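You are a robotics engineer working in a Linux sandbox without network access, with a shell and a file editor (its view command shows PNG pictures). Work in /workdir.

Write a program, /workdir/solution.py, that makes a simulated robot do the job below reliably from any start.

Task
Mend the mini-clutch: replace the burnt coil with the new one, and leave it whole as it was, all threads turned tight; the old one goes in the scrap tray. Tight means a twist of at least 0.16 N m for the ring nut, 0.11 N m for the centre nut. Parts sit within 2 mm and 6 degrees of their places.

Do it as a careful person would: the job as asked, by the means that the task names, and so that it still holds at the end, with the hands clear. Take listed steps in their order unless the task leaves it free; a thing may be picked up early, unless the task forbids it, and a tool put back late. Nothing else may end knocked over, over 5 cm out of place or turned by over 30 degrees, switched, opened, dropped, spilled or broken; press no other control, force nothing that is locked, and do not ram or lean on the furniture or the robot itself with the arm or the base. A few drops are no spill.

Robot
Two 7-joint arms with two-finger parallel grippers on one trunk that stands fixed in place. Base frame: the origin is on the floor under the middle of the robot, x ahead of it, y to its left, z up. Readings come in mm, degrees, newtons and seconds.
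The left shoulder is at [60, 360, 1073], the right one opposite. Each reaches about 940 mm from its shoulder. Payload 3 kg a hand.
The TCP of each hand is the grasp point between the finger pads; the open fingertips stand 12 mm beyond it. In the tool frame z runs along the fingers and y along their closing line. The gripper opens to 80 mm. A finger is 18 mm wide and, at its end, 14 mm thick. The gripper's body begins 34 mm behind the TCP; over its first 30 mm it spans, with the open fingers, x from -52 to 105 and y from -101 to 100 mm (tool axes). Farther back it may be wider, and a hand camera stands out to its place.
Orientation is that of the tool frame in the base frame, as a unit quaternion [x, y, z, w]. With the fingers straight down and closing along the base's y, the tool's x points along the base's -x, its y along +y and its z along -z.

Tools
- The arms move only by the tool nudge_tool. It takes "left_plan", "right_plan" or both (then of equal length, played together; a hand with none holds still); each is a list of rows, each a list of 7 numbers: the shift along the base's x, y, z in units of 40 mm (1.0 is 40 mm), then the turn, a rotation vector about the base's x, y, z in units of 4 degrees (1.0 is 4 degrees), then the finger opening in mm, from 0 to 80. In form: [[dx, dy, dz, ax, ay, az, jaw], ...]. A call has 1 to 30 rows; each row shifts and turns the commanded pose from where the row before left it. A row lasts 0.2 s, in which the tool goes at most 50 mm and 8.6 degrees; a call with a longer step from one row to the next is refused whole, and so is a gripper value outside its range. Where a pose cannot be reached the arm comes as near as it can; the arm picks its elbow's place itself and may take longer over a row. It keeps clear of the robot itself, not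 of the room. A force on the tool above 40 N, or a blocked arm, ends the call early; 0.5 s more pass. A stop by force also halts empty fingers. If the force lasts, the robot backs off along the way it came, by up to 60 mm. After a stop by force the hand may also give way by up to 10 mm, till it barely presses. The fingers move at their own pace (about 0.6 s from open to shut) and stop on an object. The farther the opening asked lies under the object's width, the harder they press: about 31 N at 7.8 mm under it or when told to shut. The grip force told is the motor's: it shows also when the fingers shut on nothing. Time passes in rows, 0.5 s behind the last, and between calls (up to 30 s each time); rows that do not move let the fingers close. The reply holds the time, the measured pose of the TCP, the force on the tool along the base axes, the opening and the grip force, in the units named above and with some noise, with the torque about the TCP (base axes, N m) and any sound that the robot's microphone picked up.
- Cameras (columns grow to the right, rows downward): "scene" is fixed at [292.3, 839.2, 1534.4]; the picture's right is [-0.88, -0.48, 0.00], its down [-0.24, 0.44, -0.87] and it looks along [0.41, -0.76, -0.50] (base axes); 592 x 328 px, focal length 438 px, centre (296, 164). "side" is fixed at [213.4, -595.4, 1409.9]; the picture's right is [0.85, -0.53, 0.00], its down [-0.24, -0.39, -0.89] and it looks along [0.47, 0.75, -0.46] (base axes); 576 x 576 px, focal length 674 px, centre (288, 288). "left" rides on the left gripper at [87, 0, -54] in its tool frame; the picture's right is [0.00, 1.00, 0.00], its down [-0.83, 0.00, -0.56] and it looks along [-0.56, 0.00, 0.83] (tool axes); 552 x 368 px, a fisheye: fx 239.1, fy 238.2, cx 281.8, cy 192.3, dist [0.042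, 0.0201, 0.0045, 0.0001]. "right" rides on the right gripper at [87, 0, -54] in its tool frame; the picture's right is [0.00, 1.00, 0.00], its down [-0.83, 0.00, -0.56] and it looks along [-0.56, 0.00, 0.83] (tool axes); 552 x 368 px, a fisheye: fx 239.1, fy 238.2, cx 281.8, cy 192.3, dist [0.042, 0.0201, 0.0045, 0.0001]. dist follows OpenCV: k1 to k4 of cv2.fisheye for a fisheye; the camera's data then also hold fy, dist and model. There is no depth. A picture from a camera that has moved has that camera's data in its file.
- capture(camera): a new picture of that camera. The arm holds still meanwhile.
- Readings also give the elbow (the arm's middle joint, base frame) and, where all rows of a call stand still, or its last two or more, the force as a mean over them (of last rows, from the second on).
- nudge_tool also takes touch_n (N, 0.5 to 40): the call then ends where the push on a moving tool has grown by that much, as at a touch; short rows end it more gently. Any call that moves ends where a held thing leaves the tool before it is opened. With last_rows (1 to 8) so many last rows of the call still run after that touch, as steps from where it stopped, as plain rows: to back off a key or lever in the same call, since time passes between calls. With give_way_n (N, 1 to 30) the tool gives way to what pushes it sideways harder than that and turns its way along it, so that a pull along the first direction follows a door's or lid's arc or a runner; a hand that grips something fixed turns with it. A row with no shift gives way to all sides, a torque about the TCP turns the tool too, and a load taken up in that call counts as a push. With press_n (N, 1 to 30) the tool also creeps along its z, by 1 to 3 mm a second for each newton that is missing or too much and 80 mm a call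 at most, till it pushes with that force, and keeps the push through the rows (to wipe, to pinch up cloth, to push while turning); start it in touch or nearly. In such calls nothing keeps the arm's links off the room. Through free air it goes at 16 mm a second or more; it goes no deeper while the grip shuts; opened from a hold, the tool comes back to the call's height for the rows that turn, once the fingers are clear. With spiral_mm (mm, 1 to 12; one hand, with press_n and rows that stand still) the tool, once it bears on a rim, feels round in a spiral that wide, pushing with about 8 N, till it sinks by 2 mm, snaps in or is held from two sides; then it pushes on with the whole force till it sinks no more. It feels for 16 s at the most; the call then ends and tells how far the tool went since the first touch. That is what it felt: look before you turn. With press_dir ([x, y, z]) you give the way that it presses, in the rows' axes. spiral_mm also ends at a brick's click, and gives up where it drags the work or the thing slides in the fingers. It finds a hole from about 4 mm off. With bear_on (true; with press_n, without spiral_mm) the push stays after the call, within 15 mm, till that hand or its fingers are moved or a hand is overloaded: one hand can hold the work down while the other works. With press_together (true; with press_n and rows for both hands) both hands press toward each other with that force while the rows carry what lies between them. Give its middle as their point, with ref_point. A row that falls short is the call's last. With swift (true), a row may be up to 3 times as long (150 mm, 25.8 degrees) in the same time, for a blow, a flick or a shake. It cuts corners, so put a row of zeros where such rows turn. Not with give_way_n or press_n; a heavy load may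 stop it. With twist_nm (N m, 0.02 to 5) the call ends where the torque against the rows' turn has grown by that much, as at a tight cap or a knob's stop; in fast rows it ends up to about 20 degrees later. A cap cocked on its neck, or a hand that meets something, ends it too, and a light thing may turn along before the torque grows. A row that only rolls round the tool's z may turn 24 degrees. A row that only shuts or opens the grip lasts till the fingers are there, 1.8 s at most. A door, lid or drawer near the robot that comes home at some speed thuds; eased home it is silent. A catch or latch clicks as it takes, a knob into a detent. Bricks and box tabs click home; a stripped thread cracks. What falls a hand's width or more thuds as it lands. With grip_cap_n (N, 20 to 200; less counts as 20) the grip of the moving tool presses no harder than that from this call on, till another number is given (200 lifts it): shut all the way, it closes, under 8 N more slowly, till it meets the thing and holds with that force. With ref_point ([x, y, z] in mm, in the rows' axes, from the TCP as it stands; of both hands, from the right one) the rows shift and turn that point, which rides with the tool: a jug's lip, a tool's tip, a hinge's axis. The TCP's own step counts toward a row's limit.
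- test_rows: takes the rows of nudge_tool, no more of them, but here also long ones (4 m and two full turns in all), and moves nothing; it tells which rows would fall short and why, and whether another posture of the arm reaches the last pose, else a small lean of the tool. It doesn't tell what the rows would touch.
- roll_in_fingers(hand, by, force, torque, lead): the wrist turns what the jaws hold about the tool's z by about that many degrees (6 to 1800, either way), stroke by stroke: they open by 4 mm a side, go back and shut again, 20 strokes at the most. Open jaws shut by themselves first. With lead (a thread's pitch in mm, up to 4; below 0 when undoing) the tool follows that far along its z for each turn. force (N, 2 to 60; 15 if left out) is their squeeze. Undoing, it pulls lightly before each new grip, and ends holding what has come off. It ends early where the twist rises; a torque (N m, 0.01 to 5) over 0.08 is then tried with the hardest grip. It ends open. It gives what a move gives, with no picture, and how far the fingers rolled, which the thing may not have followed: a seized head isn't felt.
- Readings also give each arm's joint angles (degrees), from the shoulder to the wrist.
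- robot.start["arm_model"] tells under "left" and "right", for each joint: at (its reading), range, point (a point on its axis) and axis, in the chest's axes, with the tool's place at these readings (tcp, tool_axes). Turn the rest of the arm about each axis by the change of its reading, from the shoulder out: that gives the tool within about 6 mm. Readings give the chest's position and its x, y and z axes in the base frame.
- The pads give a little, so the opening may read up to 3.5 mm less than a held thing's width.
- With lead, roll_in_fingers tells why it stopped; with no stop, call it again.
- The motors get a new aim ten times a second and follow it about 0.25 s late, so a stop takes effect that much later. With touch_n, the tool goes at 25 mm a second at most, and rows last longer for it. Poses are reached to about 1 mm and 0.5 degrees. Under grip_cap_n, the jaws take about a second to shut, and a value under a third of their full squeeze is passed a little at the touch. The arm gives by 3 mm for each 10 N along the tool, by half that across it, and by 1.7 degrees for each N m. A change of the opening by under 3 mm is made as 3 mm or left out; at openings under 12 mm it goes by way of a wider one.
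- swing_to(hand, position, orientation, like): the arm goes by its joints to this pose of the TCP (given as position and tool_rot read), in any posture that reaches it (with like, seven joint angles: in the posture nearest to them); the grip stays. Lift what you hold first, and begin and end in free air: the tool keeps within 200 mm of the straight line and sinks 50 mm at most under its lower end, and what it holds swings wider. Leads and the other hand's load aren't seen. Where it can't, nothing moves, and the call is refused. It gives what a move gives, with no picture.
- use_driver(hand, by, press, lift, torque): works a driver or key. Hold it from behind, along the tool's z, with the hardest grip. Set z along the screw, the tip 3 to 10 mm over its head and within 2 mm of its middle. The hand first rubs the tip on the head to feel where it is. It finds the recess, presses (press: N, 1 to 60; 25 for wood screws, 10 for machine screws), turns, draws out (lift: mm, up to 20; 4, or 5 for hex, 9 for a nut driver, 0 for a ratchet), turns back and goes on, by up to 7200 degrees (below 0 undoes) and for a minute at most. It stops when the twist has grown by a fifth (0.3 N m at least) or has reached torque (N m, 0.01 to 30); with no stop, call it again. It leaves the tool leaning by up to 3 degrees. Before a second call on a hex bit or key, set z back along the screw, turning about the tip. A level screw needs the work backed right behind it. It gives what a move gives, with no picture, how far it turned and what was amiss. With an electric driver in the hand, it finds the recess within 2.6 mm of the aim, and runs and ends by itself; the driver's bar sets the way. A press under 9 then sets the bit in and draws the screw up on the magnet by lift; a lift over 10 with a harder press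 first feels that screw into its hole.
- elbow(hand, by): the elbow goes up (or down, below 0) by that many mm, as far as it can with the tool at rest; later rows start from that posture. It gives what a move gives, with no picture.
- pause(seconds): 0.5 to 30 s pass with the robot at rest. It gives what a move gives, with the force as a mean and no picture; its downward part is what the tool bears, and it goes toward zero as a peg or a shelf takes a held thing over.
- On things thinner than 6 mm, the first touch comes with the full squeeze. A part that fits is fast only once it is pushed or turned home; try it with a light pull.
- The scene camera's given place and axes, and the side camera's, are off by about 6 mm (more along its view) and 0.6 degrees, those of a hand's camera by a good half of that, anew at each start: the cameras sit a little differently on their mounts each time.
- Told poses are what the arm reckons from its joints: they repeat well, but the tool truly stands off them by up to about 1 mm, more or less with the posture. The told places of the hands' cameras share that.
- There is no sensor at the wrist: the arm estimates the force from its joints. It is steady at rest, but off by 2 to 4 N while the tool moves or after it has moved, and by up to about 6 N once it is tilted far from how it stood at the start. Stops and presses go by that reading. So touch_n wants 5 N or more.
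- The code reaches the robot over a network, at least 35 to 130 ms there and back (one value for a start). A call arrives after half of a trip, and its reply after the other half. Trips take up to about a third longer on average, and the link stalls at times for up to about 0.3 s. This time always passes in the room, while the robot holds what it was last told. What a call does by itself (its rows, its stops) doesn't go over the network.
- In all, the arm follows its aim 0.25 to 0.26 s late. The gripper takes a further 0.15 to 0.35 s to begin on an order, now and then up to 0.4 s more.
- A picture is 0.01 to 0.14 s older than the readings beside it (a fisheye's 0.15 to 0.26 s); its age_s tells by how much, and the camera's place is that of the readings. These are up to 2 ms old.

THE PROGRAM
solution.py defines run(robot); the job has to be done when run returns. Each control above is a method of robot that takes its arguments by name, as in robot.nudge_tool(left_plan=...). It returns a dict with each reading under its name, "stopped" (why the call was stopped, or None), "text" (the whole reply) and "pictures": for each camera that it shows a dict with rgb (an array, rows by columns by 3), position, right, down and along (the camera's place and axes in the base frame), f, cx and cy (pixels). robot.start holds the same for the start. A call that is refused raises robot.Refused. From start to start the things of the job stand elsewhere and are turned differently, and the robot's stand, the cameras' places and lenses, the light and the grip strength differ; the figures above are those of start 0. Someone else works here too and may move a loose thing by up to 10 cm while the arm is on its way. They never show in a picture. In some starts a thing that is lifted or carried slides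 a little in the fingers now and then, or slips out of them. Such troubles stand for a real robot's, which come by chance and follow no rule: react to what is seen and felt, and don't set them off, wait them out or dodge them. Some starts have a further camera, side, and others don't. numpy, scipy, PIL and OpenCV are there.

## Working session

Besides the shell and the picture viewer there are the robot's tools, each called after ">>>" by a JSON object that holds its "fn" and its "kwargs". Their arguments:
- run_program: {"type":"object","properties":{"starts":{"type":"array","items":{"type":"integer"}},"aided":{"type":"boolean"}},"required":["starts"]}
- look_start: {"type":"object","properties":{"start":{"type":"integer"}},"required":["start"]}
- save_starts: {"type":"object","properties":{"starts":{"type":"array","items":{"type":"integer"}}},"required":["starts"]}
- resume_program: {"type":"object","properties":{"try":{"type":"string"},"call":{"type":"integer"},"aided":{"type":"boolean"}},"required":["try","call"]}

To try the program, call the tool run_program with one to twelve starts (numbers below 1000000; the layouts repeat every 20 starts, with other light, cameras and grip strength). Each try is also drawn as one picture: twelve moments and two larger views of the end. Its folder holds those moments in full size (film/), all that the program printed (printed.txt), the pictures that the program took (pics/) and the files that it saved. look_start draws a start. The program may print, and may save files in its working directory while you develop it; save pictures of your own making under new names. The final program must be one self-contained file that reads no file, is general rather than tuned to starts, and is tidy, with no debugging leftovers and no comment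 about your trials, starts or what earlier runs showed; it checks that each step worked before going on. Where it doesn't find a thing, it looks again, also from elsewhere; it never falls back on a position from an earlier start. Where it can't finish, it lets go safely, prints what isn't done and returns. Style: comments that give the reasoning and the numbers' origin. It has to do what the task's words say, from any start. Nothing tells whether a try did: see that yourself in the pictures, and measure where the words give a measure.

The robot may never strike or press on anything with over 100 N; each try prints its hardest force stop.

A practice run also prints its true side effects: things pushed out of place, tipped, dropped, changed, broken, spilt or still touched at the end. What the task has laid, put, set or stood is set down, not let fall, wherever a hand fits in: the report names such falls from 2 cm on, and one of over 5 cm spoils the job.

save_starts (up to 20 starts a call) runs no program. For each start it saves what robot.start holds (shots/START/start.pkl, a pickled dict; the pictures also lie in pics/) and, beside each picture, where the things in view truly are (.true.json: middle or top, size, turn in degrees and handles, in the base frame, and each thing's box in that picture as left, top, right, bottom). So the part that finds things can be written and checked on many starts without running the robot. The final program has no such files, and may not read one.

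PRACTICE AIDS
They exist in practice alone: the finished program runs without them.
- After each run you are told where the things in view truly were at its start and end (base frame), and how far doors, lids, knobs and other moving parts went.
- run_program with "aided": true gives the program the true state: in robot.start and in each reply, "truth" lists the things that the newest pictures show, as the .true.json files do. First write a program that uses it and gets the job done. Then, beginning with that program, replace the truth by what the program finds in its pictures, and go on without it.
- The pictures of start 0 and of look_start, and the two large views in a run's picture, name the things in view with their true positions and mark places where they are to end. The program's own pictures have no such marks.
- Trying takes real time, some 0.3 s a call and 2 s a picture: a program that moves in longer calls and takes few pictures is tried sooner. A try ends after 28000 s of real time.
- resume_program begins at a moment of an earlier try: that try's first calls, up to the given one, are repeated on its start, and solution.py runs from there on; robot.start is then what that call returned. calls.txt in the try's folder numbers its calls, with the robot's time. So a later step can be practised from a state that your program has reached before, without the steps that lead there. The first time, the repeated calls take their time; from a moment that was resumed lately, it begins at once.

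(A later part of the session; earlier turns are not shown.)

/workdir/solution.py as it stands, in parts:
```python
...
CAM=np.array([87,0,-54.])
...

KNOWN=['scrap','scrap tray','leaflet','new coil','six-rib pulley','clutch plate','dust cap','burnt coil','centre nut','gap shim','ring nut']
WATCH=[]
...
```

View /workdir/pics/a.png

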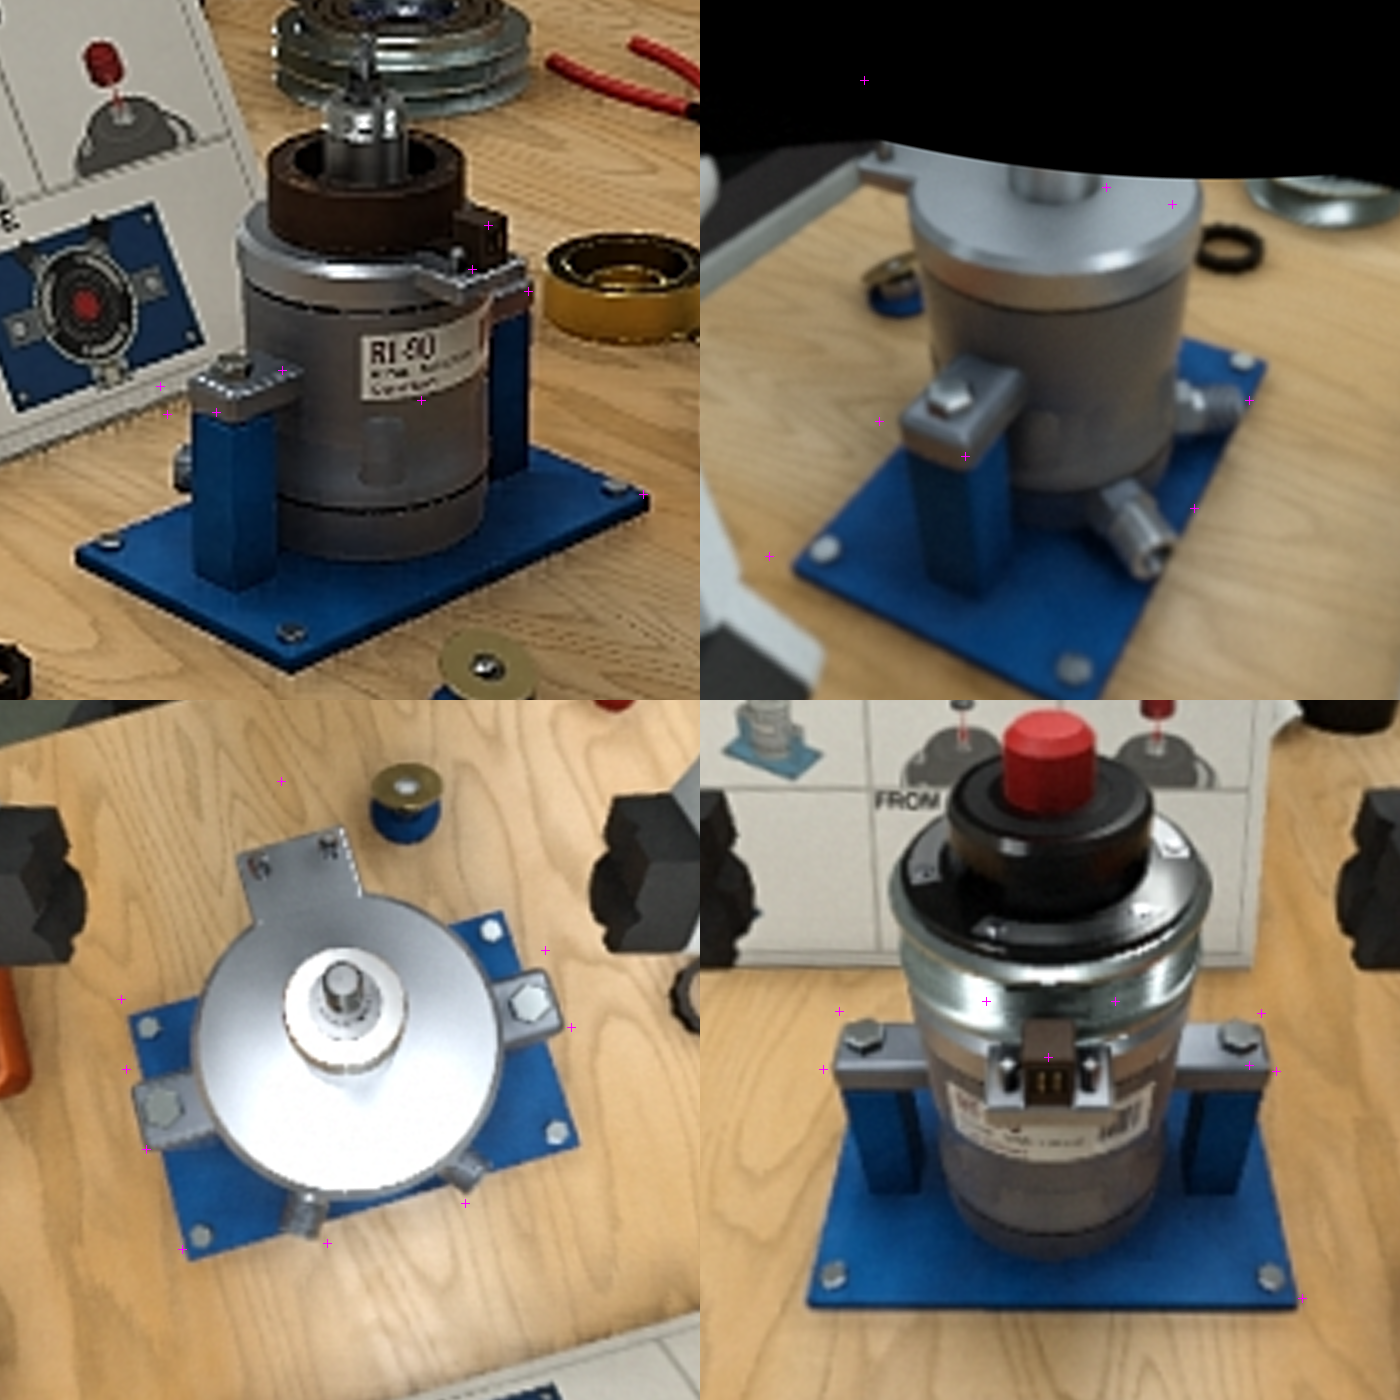

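```bash
mkdir -p /workdir/src && cd /workdir && cat > src/a_motion.py <<'E'
import math
from dataclasses import dataclass

import cv2
import numpy as np
from scipy.optimize import least_squares, minimize
from scipy.spatial.transform import Rotation

DOWN = Rotation.from_quat([0, 1, 0, 0])   # fingers straight down, closing along the base's y
TIP = 12.3                                # fingertips beyond the TCP, mm


class Trouble(Exception):
    """A step did not work."""


class Dropped(Trouble):
    """The held part has left the fingers."""


def attitude(yaw, lean=0.0):
    """Tool orientation: fingers down, turned by yaw, then leaned so that the camera side rises."""
    return Rotation.from_euler("ZY", [yaw, lean], degrees=True) * DOWN


def heading(degrees):
    return np.array([math.cos(math.radians(degrees)), math.sin(math.radians(degrees))])


class Hand:
    """One arm. to() queues rows, run() plays them; the aim is x, y, z, yaw, lean."""

    def __init__(self, robot, side):
        self.robot, self.side = robot, side
        self.sign = 1 if side == "left" else -1
        self.rows, self.jaw, self.held = [], 80.0, None
        self.note(robot.start)
        self.sync(turn=True)

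    def note(self, reply):
        self.reply = reply
        self.pos = np.array(reply[self.side + "_position"], float)
        self.rot = Rotation.from_quat(reply[self.side + "_tool_rot"])
        self.force = np.array(reply[self.side + "_force"], float)
        self.width = reply[self.side + "_grip_width"]
        self.twist = reply[self.side + "_wrist_torque"][2]
        yaw, self.lean, _ = (self.rot * DOWN.inv()).as_euler("ZYX", degrees=True)
        middle = -65 * self.sign      # middle of the last joint's range, as a yaw
        self.yaw = (yaw - middle + 180) % 360 - 180 + middle

    def sync(self, turn=False):
        """Count the next rows from where the tool is, not from where it was sent."""
        if turn:
            self.aim, self.aim_rot = np.array([*self.pos, self.yaw, self.lean]), self.rot
        self.aim[:3] = self.pos
        return self

    def to(self, xy=None, z=None, yaw=None, lean=None, jaw=None, step=35.0, turn=20.0):
        goal = self.aim.copy()
        for where, value in ((slice(0, 2), xy), (2, z), (3, yaw), (4, lean)):
            if value is not None:
                goal[where] = value
        if jaw is not None:
            self.jaw = float(np.clip(jaw, 0, 80))
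        if (self.aim_rot * attitude(*self.aim[3:]).inv()).magnitude() > 1e-3:
            self._row(self.aim)
        start, way = self.aim, goal - self.aim
        if max(abs(start[4]), abs(goal[4])) > 1.5:
            turn = min(turn, 7.5)     # only pure rolls may exceed 8.6 degrees a row
        count = max(1, math.ceil(np.linalg.norm(way[:3]) / step), math.ceil(np.hypot(*way[3:]) / turn))
        for k in range(1, count + 1):
            self._row(start + way * k / count)
        return self

    def _row(self, aim):
        rot = attitude(*aim[3:])
        turn = (rot * self.aim_rot.inv()).as_rotvec(degrees=True)
        self.rows.append([*map(float, (aim[:3] - self.aim[:3]) / 40), *map(float, turn / 4), self.jaw])
        self.aim, self.aim_rot = aim, rot

    def by(self, dz, **how):
        return self.to(z=self.aim[2] + dz, **how)

    def wait(self, rows=1, jaw=None):
        if jaw is not None:
            self.jaw = float(np.clip(jaw, 0, 80))
        self.rows += [[0.0] * 6 + [self.jaw]] * rows
        return self

    def run(self, **options):
        """Play the queued rows. Returns False if a touch or a force ended them early."""
        rows, self.rows = self.rows, []
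        done = True
        while rows and done:
            self.note(self.robot.nudge_tool(**{self.side + "_plan": rows[:30]}, **options))
            rows, done = rows[30:], not self.reply["stopped"]
        if not done:
            self.sync(turn=True)
        if self.held and not done and self.width < self.held.width - 4:
            part, self.held = self.held, None
            raise Dropped(f"the {part.name} slipped out of the fingers")
        return done

    def go(self):
        """Play the queued rows as a move through free air."""
        if not self.run():
            raise Trouble(f"the {self.side} arm was stopped on its way: {self.reply['stopped']}")

    def settle(self, xy, z, yaw=None, lean=None, tolerance=0.3):
        """Come down to a pose in short steps, taking out the servo's error at each."""
        for above in (3.0, 1.5, 0.0, 0.0):
            self.to(xy, z + above, yaw, lean, step=15).wait().go()
            self.sync()
            if above < 2 and np.linalg.norm(self.pos[:2] - xy) < tolerance:
                break

    def feel_down(self, z, push=6.0, step=3.0):
        """Sink toward z until something bears. Returns True if it did."""
        yaw, lean = self.aim[3:]
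        for _ in range(6):
            before = self.pos[2]
            if self.to(z=z, yaw=yaw, lean=lean, step=step).run(touch_n=push):
                return self.pos[2] > z + 1.6
            if before - self.pos[2] < 0.5:
                break
        return True

    def shut(self, squeeze):
        self.wait(jaw=0).run(grip_cap_n=squeeze)

    def heard(self, sound):
        return any(sound in line for line in self.reply["text"].splitlines() if line.startswith("heard"))
E
cat > src/aided_job.py <<'E'

@dataclass
class Part:
    name: str
    seat: float
    height: float
    radius: float
    width: float
    grip: float
    squeeze: float
    pitch: float = 0.0

CAP = Part("dust cap", 187, 18, 12.5, 24.2, 14.5, 200)
NUT = Part("centre nut", 186, 10, 8.5, 12.5, 15.0, 30, 1.25)
PLATE = Part("clutch plate", 160, 26, 44, 57.8, 24, 200)
SHIM = Part("gap shim", 180, 2, 17.5, 34.0, 10.3, 20)
RING = Part("ring nut", 168, 9, 21, 41.0, 14.0, 30, 1.5)
PULLEY = Part("six-rib pulley", 135, 33, 48, 50.8, 38, 200)
OLD = Part("burnt coil", 130, 24, 36.5, 72.5, 20.2, 200)
NEW = Part("new coil", 130, 24, 36.5, 72.5, 20.2, 200)
LEAN = 32.0

def hand_points(opening):
    boxes = [(-9, 9, opening / 2, opening / 2 + 14, -12, 15), (-9, 9, opening / 2, opening / 2 + 26, 15, 34),
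             (-17, 17, 0, 102, 34, 105), (-52, -17, 0, 16, 46, 80), (69, 110, 0, 25, 50, 85), (-44, 44, 0, 44, 112, 200)]
    pts = []
    for x0, x1, y0, y1, h0, h1 in boxes:
        g = np.meshgrid(*[np.linspace(a, b, 2 + int((b - a) / 9)) for a, b in ((x0, x1), (y0, y1), (-h1, -h0))])
        pts.append(np.stack(g, -1).reshape(-1, 3))
    pts = np.concatenate(pts)
    return np.concatenate([pts, pts * [1, -1, 1]])

class Job:
    def __init__(s, robot):
        s.robot = robot; s.L = Hand(robot, "left"); s.R = Hand(robot, "right")
        s.table = 840.0; s.datum = 840.0; s.at = {}
        s.axis = np.array(s.T(robot.start, "dust cap")["centre"][:2])
    def T(s, r, name):
        for t in r["truth"]:
            if t["name"] == name: return t
    def see(s, h, tag):
        s.robot.tag = tag
        r = s.robot.capture(camera=h.side); return r
    def inhand(s, h, part, tag):
        r = s.see(h, tag); t = s.T(r, part.name)
        if t is None: print("   INHAND", part.name, "not seen"); return None
        c = s.centre(t)
        print("   INHAND", tag, part.name, "tool xyz", np.round(h.rot.inv().apply(c - h.pos), 1), "base", np.round(c - h.pos, 1), "tilt", t["tilt"], "yaw", t["yaw"], "w", h.width)
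        return c - h.pos
    def centre(s, t):
        c = np.array(t["centre"], float)
        if "coil" in t["name"]: c[:2] += 15 * heading(t["yaw"] + 90)
        return c
    def obstacles(s):
        a = s.axis; z = s.table
        o = [(*a, 50, z + 205), (a[0] - 58, a[1], 22, z + 152)]
        for sg in (1, -1):
            o += [(a[0], a[1] + sg * 64, 19, z + 90), (a[0] + 55, a[1] + sg * 25, 14, z + 45)]
        return np.array(o)
    def clearance(s, pos, yaw, lean, opening, extra=()):
        P = attitude(yaw, lean).apply(hand_points(opening)) + pos
        O = np.array([*s.obstacles(), *extra])
        d = np.hypot(P[:, None, 0] - O[:, 0], P[:, None, 1] - O[:, 1]) - O[:, 2]
        return np.maximum(d, P[:, None, 2] - O[:, 3]).min()
    def calibrate(s):
        for h, spot in ((s.R, s.axis + [-110, -430]), (s.L, s.axis + [-70, 250])):
            g = h.sign
            h.to(spot, s.table + 330, 0, 0).wait().go(); s.see(h, "cal_hi_" + h.side)
            for k, (yaw, lean, up) in enumerate([(75 * g, 0, 130), (0, 0, 80), (0, -20, 140), (-90 * g, 0, 130), (-180 * g, 0, 80), (-180 * g, 30, 100)]):
                h.to(spot, s.table + up, yaw, lean).wait(2).go(); s.see(h, f"cal{k}_" + h.side)
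            if h is s.R:
                h.to(z=s.table + 300).to(s.axis + [-160, -400], lean=0).go()
            else:
                h.to(z=s.table + 260, lean=0).go()
    def find_axis(s):
        L = s.L
        L.to(s.axis, s.datum + 260, -180, 0).go()
        for yaw in (-180, -90, 0):
            L.to(s.axis, s.datum + 245, yaw).wait(2).go(); s.see(L, f"axis{yaw}")
        L.to(jaw=42).settle(s.axis, s.datum + 186 + TIP + 6)
        L.feel_down(s.datum + 186 + TIP - 8, step=2)
        print("   HUB", L.pos[2] - TIP, L.force)
        s.datum = L.pos[2] - TIP - 186
        for yaw in (80, -10):
            L.to(z=s.datum + CAP.seat + CAP.grip).to(yaw=yaw).wait().go()
            L.shut(200); print("   CENTRE", yaw, L.pos, L.force, L.width); L.wait(jaw=42).go()
    def grasp(s, h, part, xy, z, yaw, lean=0.0, over=None):
        """z: underside"""
        if lean: xy = xy + 12 * math.sin(math.radians(lean)) * heading(yaw)
        h.to(jaw=part.width + 14).settle(xy, z + part.height + TIP + 5, yaw, lean, 0.4)
        if h.feel_down(z + part.grip, 7): raise Trouble(f"met something going down round the {part.name} {h.pos}")
        e = h.pos - [*xy, z + part.grip]
        if abs(e[2]) > 0.4 or np.linalg.norm(e[:2]) > 0.6: h.sync().to(xy, z + part.grip).go()
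        h.shut(part.squeeze)
        print("   GRASP", part.name, np.round(h.pos - [*xy, z + part.grip], 1), h.width, h.force)
        if not -2.5 < h.width - part.width < 2.5: raise Trouble(f"wrong width {h.width} on the {part.name}")
        h.held = part
    def over_axis(s, h, yaw, lean=0):
        h.to(z=max(h.aim[2], s.datum + 255)).to(s.axis, s.datum + 255, yaw, lean)
    def take_off(s, part, yaw=0):
        L = s.L
        s.over_axis(L, yaw); L.to(z=s.datum + 240, jaw=part.width + 14).wait().go(); s.see(L, "on_" + part.name)
        s.grasp(L, part, s.axis, s.datum + part.seat, 60 if False else yaw)
        s.inhand(L, part, "seated_" + part.name)
        if part.pitch: s.unscrew(part)
        elif part is CAP:
            L.by(16, step=2).run(); print("   POP", L.heard("pop"), L.pos)
        L.to(z=s.datum + 202 + 10 + part.grip, step=8).wait().go()
        s.inhand(L, part, "off_" + part.name)
    def unscrew(s, part):
        L = s.L; z = s.datum + part.seat + part.grip; lo, hi = -215, 85
        rise = part.pitch * (hi - lo) / 360
        for k in range(12):
            L.held = None
            L.wait(jaw=part.width + 11).to(s.axis, z).to(yaw=lo, turn=23.5).wait().go()
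            L.shut(200 if k == 0 else part.squeeze); L.held = part; z0 = L.pos[2]; w0 = L.width
            L.to(z=z + rise, yaw=hi).by(3).wait(2).run()
            gain = L.pos[2] - z0
            print("   UNDO", k, "z0-z", round(z0 - z, 1), "gain", round(gain, 2), "F", L.force, "w", w0, L.width, "xy", np.round(L.pos[:2] - s.axis, 1))
            z += rise
            if gain > rise + 1.5: return
            L.by(-3)
        raise Trouble("nut does not come off")
    def set_down(s, h, part, xy, z, yaw, lean=0.0):
        if lean: xy = xy + 12 * math.sin(math.radians(lean)) * heading(yaw)
        h.to(xy, z + part.grip + 50, yaw, lean).wait().go(); s.inhand(h, part, "hover_" + part.name)
        if part is SHIM: h.settle(xy, z + part.grip + 9, tolerance=0.25); s.inhand(h, part, "low_" + part.name)
        else: h.sync().to(xy, z + part.grip + 8, step=20).go()
        h.feel_down(z + part.grip - (2.5 if part is SHIM else 6), 5, step=2)
        print("   SET", part.name, np.round(h.pos - [*xy, z + part.grip], 1), h.force)
        h.held = None
        h.wait(jaw=part.width + 14).to(z=z + part.height + TIP + 30).wait().go()
        r = s.see(h, "parked_" + part.name); print("   PARKED", s.T(r, part.name))
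    def park(s, part, rel):
        L = s.L; xy = s.axis + rel
        L.to(z=s.datum + 255).to(xy, yaw=0)
        s.set_down(L, part, xy, s.table + (16 if part is SHIM else 0), 0)
        s.at[part.name] = xy
    def fetch(s, h, part):
        xy = s.at[part.name]; z = s.table + (16 if part is SHIM else 0)
        yaw, lean = (0, 0) if part is not NEW else (205, LEAN)
        h.to(z=max(h.aim[2], s.datum + 255)).to(xy, s.datum + 255, yaw, lean, jaw=80)
        h.to(z=s.table + 170).wait().go(); r = s.see(h, "far_" + part.name)
        for k in range(4):
            t = s.T(r, part.name)
            if t is None: raise Trouble("not seen " + part.name)
            c = s.centre(t); moved = np.linalg.norm(c[:2] - xy); xy = c[:2]
            print("   FOUND", part.name, c, "moved", round(moved, 1), t["yaw"], t["tilt"], "TCP", h.pos)
            if t["tilt"] > 10: raise Trouble("tipped " + part.name)
            if k and moved < 3: break
            extra = [(*p, s.parts[n].radius, s.table + s.parts[n].height) for n, p in s.at.items() if n != part.name]
            best = []
            if part is NEW:
                phi = t["yaw"] + 90; s.phi = phi
                for a in range(180, 231, 5):
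                    rel = a - 180 - phi
                    if not -10 <= rel <= 55: continue
                    p = np.array([*(xy + 6.4 * heading(a)), z + part.grip])
                    best.append((min(s.clearance(p, a, lean, 80, extra), 20) - 0.05 * abs(rel - 30), a))
            else:
                for a in range(-120, 91, 15):
                    best.append((min(s.clearance(np.array([*xy, z + part.grip]), a, 0, part.width + 14, extra), 15) - 0.02 * abs(a), a))
            print("   CHOICE", max(best)); yaw = max(best)[1]
            h.to(xy, s.table + 170, yaw).to(z=z + part.height + TIP + 30, jaw=part.width + 14).wait().go(); r = s.see(h, "near_" + part.name)
        s.grasp(h, part, xy, z, yaw, lean)
        s.inhand(h, part, "gripped_" + part.name)
        h.by(12, step=6).by(38, step=20).wait().go()
        s.inhand(h, part, "lifted_" + part.name)
        del s.at[part.name]
        return yaw
    def fit(s, h, part, yaw, lean=0.0):
        top = s.datum + 202 + 6 + part.grip
        xy = s.axis + 12 * math.sin(math.radians(lean)) * heading(yaw)
        h.to(z=s.datum + 255).to(xy, s.datum + 255, yaw, lean).to(z=top + 6).wait().go()
        d = s.inhand(h, part, "above_" + part.name)
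        xy = s.axis - d[:2]
        h.settle(xy, top, yaw, lean, 0.25)
        seat = s.datum - d[2] + part.seat + part.height / 2
        goal = seat + {NUT.name: 8, RING.name: 9.5, CAP.name: 1.3}.get(part.name, 0)
        h.feel_down(goal - (2.5 if part is SHIM else 5), 5 if part.width < 45 else 9, step=2 if part.width < 45 else 3)
        print("   FIT", part.name, "z-goal", round(h.pos[2] - goal, 1), "xy", np.round(h.pos[:2] - xy, 1), h.force)
        s.inhand(h, part, "fitted_" + part.name)
        if h.pos[2] - goal > 2.5: raise Trouble("stuck " + part.name)
        if part.pitch: s.screw(part)
        if part is CAP:
            z0 = h.pos[2]
            for dz in (5, 2, 2, 2):
                h.by(-dz, step=2).wait(2).run(); print("   PUSH", h.pos[2] - z0, h.force, h.heard("snap"))
                if h.heard("snap"): break
            h.to(z=h.pos[2]).go()
        h.held = None
        h.wait(jaw=part.width + 14).to(z=s.datum + 240, step=20).wait().go()
        r = s.see(h, "in_" + part.name); print("   IN", s.T(r, part.name))
    def mean_twist(s, h):
        t = []
        for k in range(3):
            h.note(s.robot.pause(seconds=1.0)); t.append(h.twist)
        return t
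    def screw(s, part):
        L = s.L; lo, hi = -215, 85; drop = part.pitch * (hi - lo) / 360
        z = s.datum + part.seat + part.grip + (8 if part is NUT else 9.5)
        for k in range(12):
            if k:
                L.held = None
                L.wait(jaw=part.width + 11).to(s.axis, z).to(yaw=hi, turn=23.5).wait().go(); L.shut(part.squeeze); L.held = part
            z0 = L.pos[2]; out = []; stall = False
            if k == 0: L.sync().by(-1.5)
            if k < 6 or part is RING:
                L.by(-drop, yaw=lo).wait(2).run()
            else:
                for j in range(15):
                    L.by(-drop / 15, yaw=hi - 20 * (j + 1)).run(); out.append((L.width, L.twist))
                    if L.width > 12.9: stall = True; break
            print("   SCREW", k, "z0-z", round(z0 - z, 1), "gain", round(L.pos[2] - z0, 2), "F", L.force, "T", L.twist, "w", L.width, out)
            z -= drop
            if k >= 6:
                t = s.mean_twist(L); print("   TWIST", t, s.T(s.see(L, f"screw{k}_" + part.name), part.name))
                if stall or (part is RING and np.mean(t) > 0.25): break
        if part is NUT:
            out = []
            for j in range(14):
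                L.to(yaw=L.aim[3] - 5).run(); out.append((L.width, L.twist))
            print("   CAM", out); r = s.see(L, "cam"); print(s.T(r, NUT.name), s.T(r, PLATE.name))
    def swap(s):
        L, R = s.L, s.R
        L.to(z=s.datum + 280).to(s.axis + [-160, 330]).go()
        yaw = 210
        R.to(s.axis + [-40, -200], s.datum + 280, yaw, LEAN).wait().go(); r = s.see(R, "right_over")
        s.at[NEW.name] = s.centre(s.T(r, NEW.name))[:2]
        R.to(s.axis + 6.4 * heading(yaw), s.datum + 240).wait().go(); s.see(R, "on_old")
        s.grasp(R, OLD, s.axis, s.datum + OLD.seat, yaw, LEAN)
        s.inhand(R, OLD, "seated_old")
        R.to(z=s.datum + 202 + 10 + OLD.grip, step=8).wait().go(); s.inhand(R, OLD, "off_old")
        tray = np.array(s.T(r, "scrap tray")["centre"][:2])
        R.to(z=s.datum + 245).to(tray + [20, 0], s.datum + 245, 200).wait().go(); r = s.see(R, "tray")
        tray = np.array(s.T(r, "scrap tray")["centre"][:2])
        s.set_down(R, OLD, tray + 19 * heading(20), s.table + 4, 200, LEAN)
        yaw = s.fetch(R, NEW)
        s.fit(R, NEW, yaw - s.phi, LEAN)
        R.to(z=s.datum + 280).to(s.axis + [-160, -400]).go()
    def all(s):
        s.parts = {p.name: p for p in (CAP, NUT, PLATE, SHIM, RING, PULLEY, NEW, OLD)}
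        s.calibrate(); s.find_axis()
        spots = [(CAP, [-170, 200]), (NUT, [-115, 225]), (PLATE, [-110, 315]), (SHIM, [-125.5, 65]), (RING, [-40, 225]), (PULLEY, [10, 305])]
        for part, rel in spots:
            s.take_off(part); s.park(part, rel)
        s.swap()
        for part, rel in spots[::-1]:
            yaw = s.fetch(s.L, part)
            s.fit(s.L, part, 85 if part.pitch else yaw)
        s.L.to(z=s.datum + 300).go()

def run(robot):
    robot = Logged(robot)
    job = Job(robot)
    try:
        job.all()
    except Trouble as e:
        print("TROUBLE", e)
        for cam in ("left", "right", "scene"):
            robot.tag = "trouble"; r = robot.capture(camera=cam)
        print(r["truth"])
        for h in (job.L, job.R):
            h.rows = []
        job.L.wait(5).run()
        for cam in ("left", "right", "scene"):
            robot.tag = "trouble2"; r = robot.capture(camera=cam); print(cam, [(t["name"], t.get("centre"), t.get("tilt")) for t in r["truth"]])
E
cat > src/logged.py <<'E'

import pickle as _pickle
np.set_printoptions(suppress=True, linewidth=200)
class Logged:
    """development proxy: logs each call, saves each picture with its readings"""
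    def __init__(s, robot):
        s.r = robot; s.start = robot.start; s.Refused = robot.Refused; s.n = 0; s.tag = ""; s.log = open("log.txt", "w")
        _pickle.dump(robot.start, open("c000_start.pkl", "wb"))
    def __getattr__(s, name):
        def call(**kw):
            s.n += 1
            r = getattr(s.r, name)(**kw)
            if name == "capture":
                d = dict(pic=r["pictures"][kw["camera"]], camera=kw["camera"], **{k: v for k, v in r.items() if k != "pictures"})
                _pickle.dump(d, open(f"c{s.n:03d}_{s.tag.replace(' ', '')}.pkl", "wb"))
                print(s.n, "capture", kw["camera"], s.tag, file=s.log, flush=True); s.tag = ""
                return r
            if name == "test_rows":
                print(s.n, name, r["text"], file=s.log, flush=True); return r
            h = "right" if "right_plan" in kw or kw.get("hand") == "right" else "left"
            plan = np.array(kw.get(h + "_plan", [[0] * 7]))
            e = (Rotation.from_quat(r[h + "_tool_rot"]) * DOWN.inv()).as_euler("ZYX", degrees=True)
            extra = [x for x in r["text"].split("\n") if not x.startswith(("stopped", "left_", "right_", "time", "chest", "left joints allow", "right joints allow"))]
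            opt = {k: v for k, v in kw.items() if not k.endswith("_plan")}
            line = f"{s.n} t={r['time']} {name[:5]} {h[0]} n={len(plan)} d={np.round(plan[:, :3].sum(0) * 40, 1)} jaw={plan[-1, 6]:.0f} {opt or ''} p={r[h + '_position']} ypr={np.round(e, 1)} F={r[h + '_force']} T={r[h + '_wrist_torque'][2]} w={r[h + '_grip_width']} g={r[h + '_grasp_force']} q7={r[h + '_joint angles'][6]} {(r['stopped'] or '')[:90]} {extra or ''}"
            print(line, file=s.log, flush=True)
            if extra or (r["stopped"] and "touch" not in r["stopped"][:40]): print("  !", line)
            return r
        return call
E
cat src/a_motion.py src/logged.py src/aided_job.py > solution.py && python3 -c "import ast;ast.parse(open('solution.py').read())"; grep -h -o "stop=.*" runs/01*/printed.txt | sort | uniq -c | sort -rn | head; grep -h "heard" runs/*/printed.txt | head -3
```

```text
    113 stop=
      7 stop=stopped in row 4 (left hand): the force on the tool changed by as much as w
      3 stop=stopped in row 9 (left hand): the force on the tool changed by as much as w
      3 stop=stopped in row 5 (left hand): the force on the tool changed by as much as w
      2 stop=stopped in row 7 (left hand): the force on the tool changed by as much as w
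      2 stop=stopped in row 3 (left hand): the force on the tool passed its limit at 49 
      1 stop=stopped in row 6 (right hand): the force on the tool changed by as much as 
      1 stop=stopped in row 21 (left hand): the force on the tool changed by as much as 
      1 stop=stopped in row 2 (left hand): the force on the tool changed by as much as w
      1 stop=stopped in row 19 (left hand): the torque grew by the amount asked; the com
      ['heard: pop']
      ['heard: snap']
```

```bash
cd /workdir && sed -i 's/"touch" not in r\["stopped"\]\[:40\]/"changed by as much" not in r["stopped"]/' src/logged.py && cat src/a_motion.py src/logged.py src/aided_job.py > solution.py
```

```text
(no output)
```

>>> {"fn": "run_program", "kwargs": {"starts": [3], "aided": true}}

```text
start 3: the program crashed; ended at 2 s after 3 calls; force stops 0; side effects: none; picture: runs/023_start3/film.png
truly, at the start (base frame, mm): new coil middle [767.0, -63.0, 852.0], turned -81.0 degrees; six-rib pulley middle [720.0, 90.0, 992.0], turned -90.0 degrees; clutch plate middle [720.0, 90.0, 1013.0], turned -90.0 degrees; dust cap middle [720.0, 90.0, 1036.0], turned -90.0 degrees; burnt coil middle [705.0, 90.0, 982.0], turned -90.0 degrees; scrap top [615.0, -140.0, 844.0], turned -90.0 degrees; scrap tray middle [615.0, -140.0, 855.0], turned -90.0 degrees
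truly, at the end (base frame, mm): new coil middle [767.0, -63.0, 852.0], turned -81.0 degrees; six-rib pulley middle [720.0, 90.0, 992.0], turned -90.0 degrees; clutch plate middle [720.0, 90.0, 1013.0], turned -90.0 degrees; dust cap middle [720.0, 90.0, 1036.0], turned -90.0 degrees; burnt coil middle [705.0, 90.0, 982.0], turned -90.0 degrees; scrap top [615.0, -140.0, 844.0], turned -90.0 degrees; scrap tray middle [615.0, -140.0, 855.0], turned -90.0 degrees
Traceback (most recent call last):
  File "solution.py", line 418, in run
    job.all()
    ~~~~~~~^^
  File "solution.py", line 404, in all
    s.calibrate(); s.find_axis()
    ~~~~~~~~~~~^^
  File "solution.py", line 231, in calibrate
    h.to(spot, s.table + up, yaw, lean).wait(2).go(); s.see(h, f"cal{k}_" + h.side)
    ~~~~~~~~~~~~~~~~~~~~~~~~~~~~~~~~~~~~~~~~~~~~~~^^
  File "solution.py", line 106, in go
    if not self.run():
           ~~~~~~~~^^
  File "solution.py", line 95, in run
    self.note(self.robot.nudge_tool(**{self.side + "_plan": rows[:30]}, **options))
              ~~~~~~~~~~~~~~~~~~~~~^^^^^^^^^^^^^^^^^^^^^^^^^^^^^^^^^^^^^^^^^^^^^^^
  File "solution.py", line 144, in call
    r = getattr(s.r, name)(**kw)
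Refused: row 1 steps farther than a row can; nothing moved
```

```bash
cd /workdir && python3 - <<'E'
import re
p='src/a_motion.py'; t=open(p).read()
t=t.replace("""        if max(abs(start[4]), abs(goal[4])) > 1.5:
            turn = min(turn, 7.5)     # only pure rolls may exceed 8.6 degrees a row
""","""        if max(abs(start[4]), abs(goal[4])) > 1.5 or np.linalg.norm(way[:3]) > 1.6:
            turn = min(turn, 8.0)     # only pure rolls may exceed 8.6 degrees a row
""")
open(p,'w').write(t)
E
cat src/a_motion.py src/logged.py src/aided_job.py > solution.py
```

```text
(no output)
```

>>> {"fn": "run_program", "kwargs": {"starts": [3], "aided": true}}

```text
start 3: the program ran to its end; ended at 829 s after 493 calls; force stops 0; side effects: none; picture: runs/024_start3/film.png
truly, at the start (base frame, mm): new coil middle [767.0, -63.0, 852.0], turned -81.0 degrees; six-rib pulley middle [720.0, 90.0, 992.0], turned -90.0 degrees; clutch plate middle [720.0, 90.0, 1013.0], turned -90.0 degrees; dust cap middle [720.0, 90.0, 1036.0], turned -90.0 degrees; burnt coil middle [705.0, 90.0, 982.0], turned -90.0 degrees; scrap top [615.0, -140.0, 844.0], turned -90.0 degrees; scrap tray middle [615.0, -140.0, 855.0], turned -90.0 degrees
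truly, at the end (base frame, mm): new coil middle [705.0, 90.0, 982.0], turned -91.0 degrees; six-rib pulley middle [720.0, 90.0, 992.0], turned 167.0 degrees; clutch plate middle [720.0, 90.0, 1013.0], turned -90.0 degrees; dust cap middle [720.0, 90.0, 1037.0], turned -89.0 degrees; burnt coil middle [620.0, -131.0, 856.0], turned -100.0 degrees; scrap top [615.0, -140.0, 844.0], turned -90.0 degrees; scrap tray middle [615.0, -140.0, 855.0], turned -90.0 degrees; leaflet middle [986.0, 71.0, 973.0], turned -79.0 degrees
truly, parts that move: spare ring pliers grip turns from 0 (shut) to 9 (open) degrees: -0 at the start, -0 to -0 on the way, -0 at the end
goal -0.1 xy [-0.3  0.1] [-1.2  0.   0.6]
   INHAND fitted_centre nut centre nut tool xyz [ 0.2 -0.2 10.5] base [  0.2  -0.2 -10.5] tilt 0 yaw 146.0 w 12.0
   SCREW 0 z0-z 0.2 gain -1.0 F [-1.5  1.5  5.5] T 0.04 w 12.0 []
   SCREW 1 z0-z -0.3 gain -1.1 F [-2.   0.2  2.6] T 0.08 w 12.4 []
   SCREW 2 z0-z -1.0 gain -1.1 F [-5.5  1.1  0.8] T 0.06 w 12.4 []
   SCREW 3 z0-z -1.0 gain -1.2 F [-0.6  0.   2.9] T 0.0 w 12.4 []
   SCREW 4 z0-z -1.6 gain -1.0 F [-4.5  1.5  2.6] T 0.0 w 12.4 []
   SCREW 5 z0-z -2.7 gain -0.7 F [-1.2  0.2  0.2] T 0.07 w 15.6 []
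   SCREW 6 z0-z -2.7 gain -0.1 F [-1.   0.2  0.7] T 0.13 w 15.6 [(15.6, 0.13)]
   TWIST [0.12, 0.12, 0.14] {'name': 'centre nut', 'centre': [720.0, 90.0, 1032.0], 'size': [17.0, 17.0, 10.0], 'yaw': 124.0, 'tilt': 0, 'foot_top_z': [1028.0, 1037.0]}
   CAM [(15.6, 0.07), (15.6, -0.02), (15.6, -0.02), (15.6, 0.12), (15.6, 0.09), (15.6, -0.04), (15.6, 0.07), (15.6, 0.01), (15.6, 0.02), (15.6, 0.13), (15.6, -0.04), (15.6, 0.05), (15.6, 0.0), (15.6, 0.03)]
{'name': 'centre nut', 'centre': [720.0, 90.0, 1032.0], 'size': [17.0, 17.0, 10.0], 'yaw': 54.0, 'tilt': 0, 'foot_top_z': [1027.0, 1037.0]} {'name': 'clutch plate', 'centre': [720.0, 90.0, 1013.0], 'size': [88.0, 88.0, 26.0], 'yaw': -90.0, 'tilt': 0, 'foot_top_z': [1000.0, 1026.0]}
   IN {'name': 'centre nut', 'centre': [720.0, 90.0, 1032.0], 'size': [17.0, 17.0, 10.0], 'yaw': 54.0, 'tilt': 0, 'foot_top_z': [1027.0, 1037.0]}
   FOUND dust cap [550. 290. 849.] moved 0.0 -89.0 0 TCP [ 550.8  290.1 1007.4]
   CHOICE (15.0, 0)
   FOUND dust cap [550. 290. 849.] moved 0.0 -89.0 0 TCP [550.8 290.  897.5]
   GRASP dust cap [-0.1 -0.7 -0.5] 24.2 [0.1 0.  1.4]
   INHAND gripped_dust cap dust cap tool xyz [-0.1  0.7  5. ] base [ 0.1  0.7 -5. ] tilt 0 yaw -89.0 w 24.2
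   INHAND lifted_dust cap dust cap tool xyz [0.  0.2 5. ] base [ 0.   0.2 -5. ] tilt 0 yaw -89.0 w 24.2
   INHAND above_dust cap dust cap tool xyz [-0.2  0.   4.3] base [ 0.2  0.  -4.3] tilt 0 yaw -89.0 w 24.2
   FIT dust cap z-goal 0.2 xy [ 0.2 -0.1] [-0.7  0.2  1.7]
   INHAND fitted_dust cap dust cap tool xyz [0.  0.1 4.1] base [ 0.   0.1 -4.1] tilt 0 yaw -89.0 w 24.2
   PUSH -0.1999999999998181 [-2.   1.2  8.6] False
   PUSH -0.1999999999998181 [-2.7  1.7 11.8] False
   PUSH -0.2999999999999545 [-3.7  2.3 15. ] False
   PUSH -0.3999999999998636 [-1.7  1.4 18.2] False
   IN {'name': 'dust cap', 'centre': [720.0, 90.0, 1037.0], 'size': [25.0, 25.0, 18.0], 'yaw': -89.0, 'tilt': 0, 'foot_top_z': [1028.0, 1047.0]}
```

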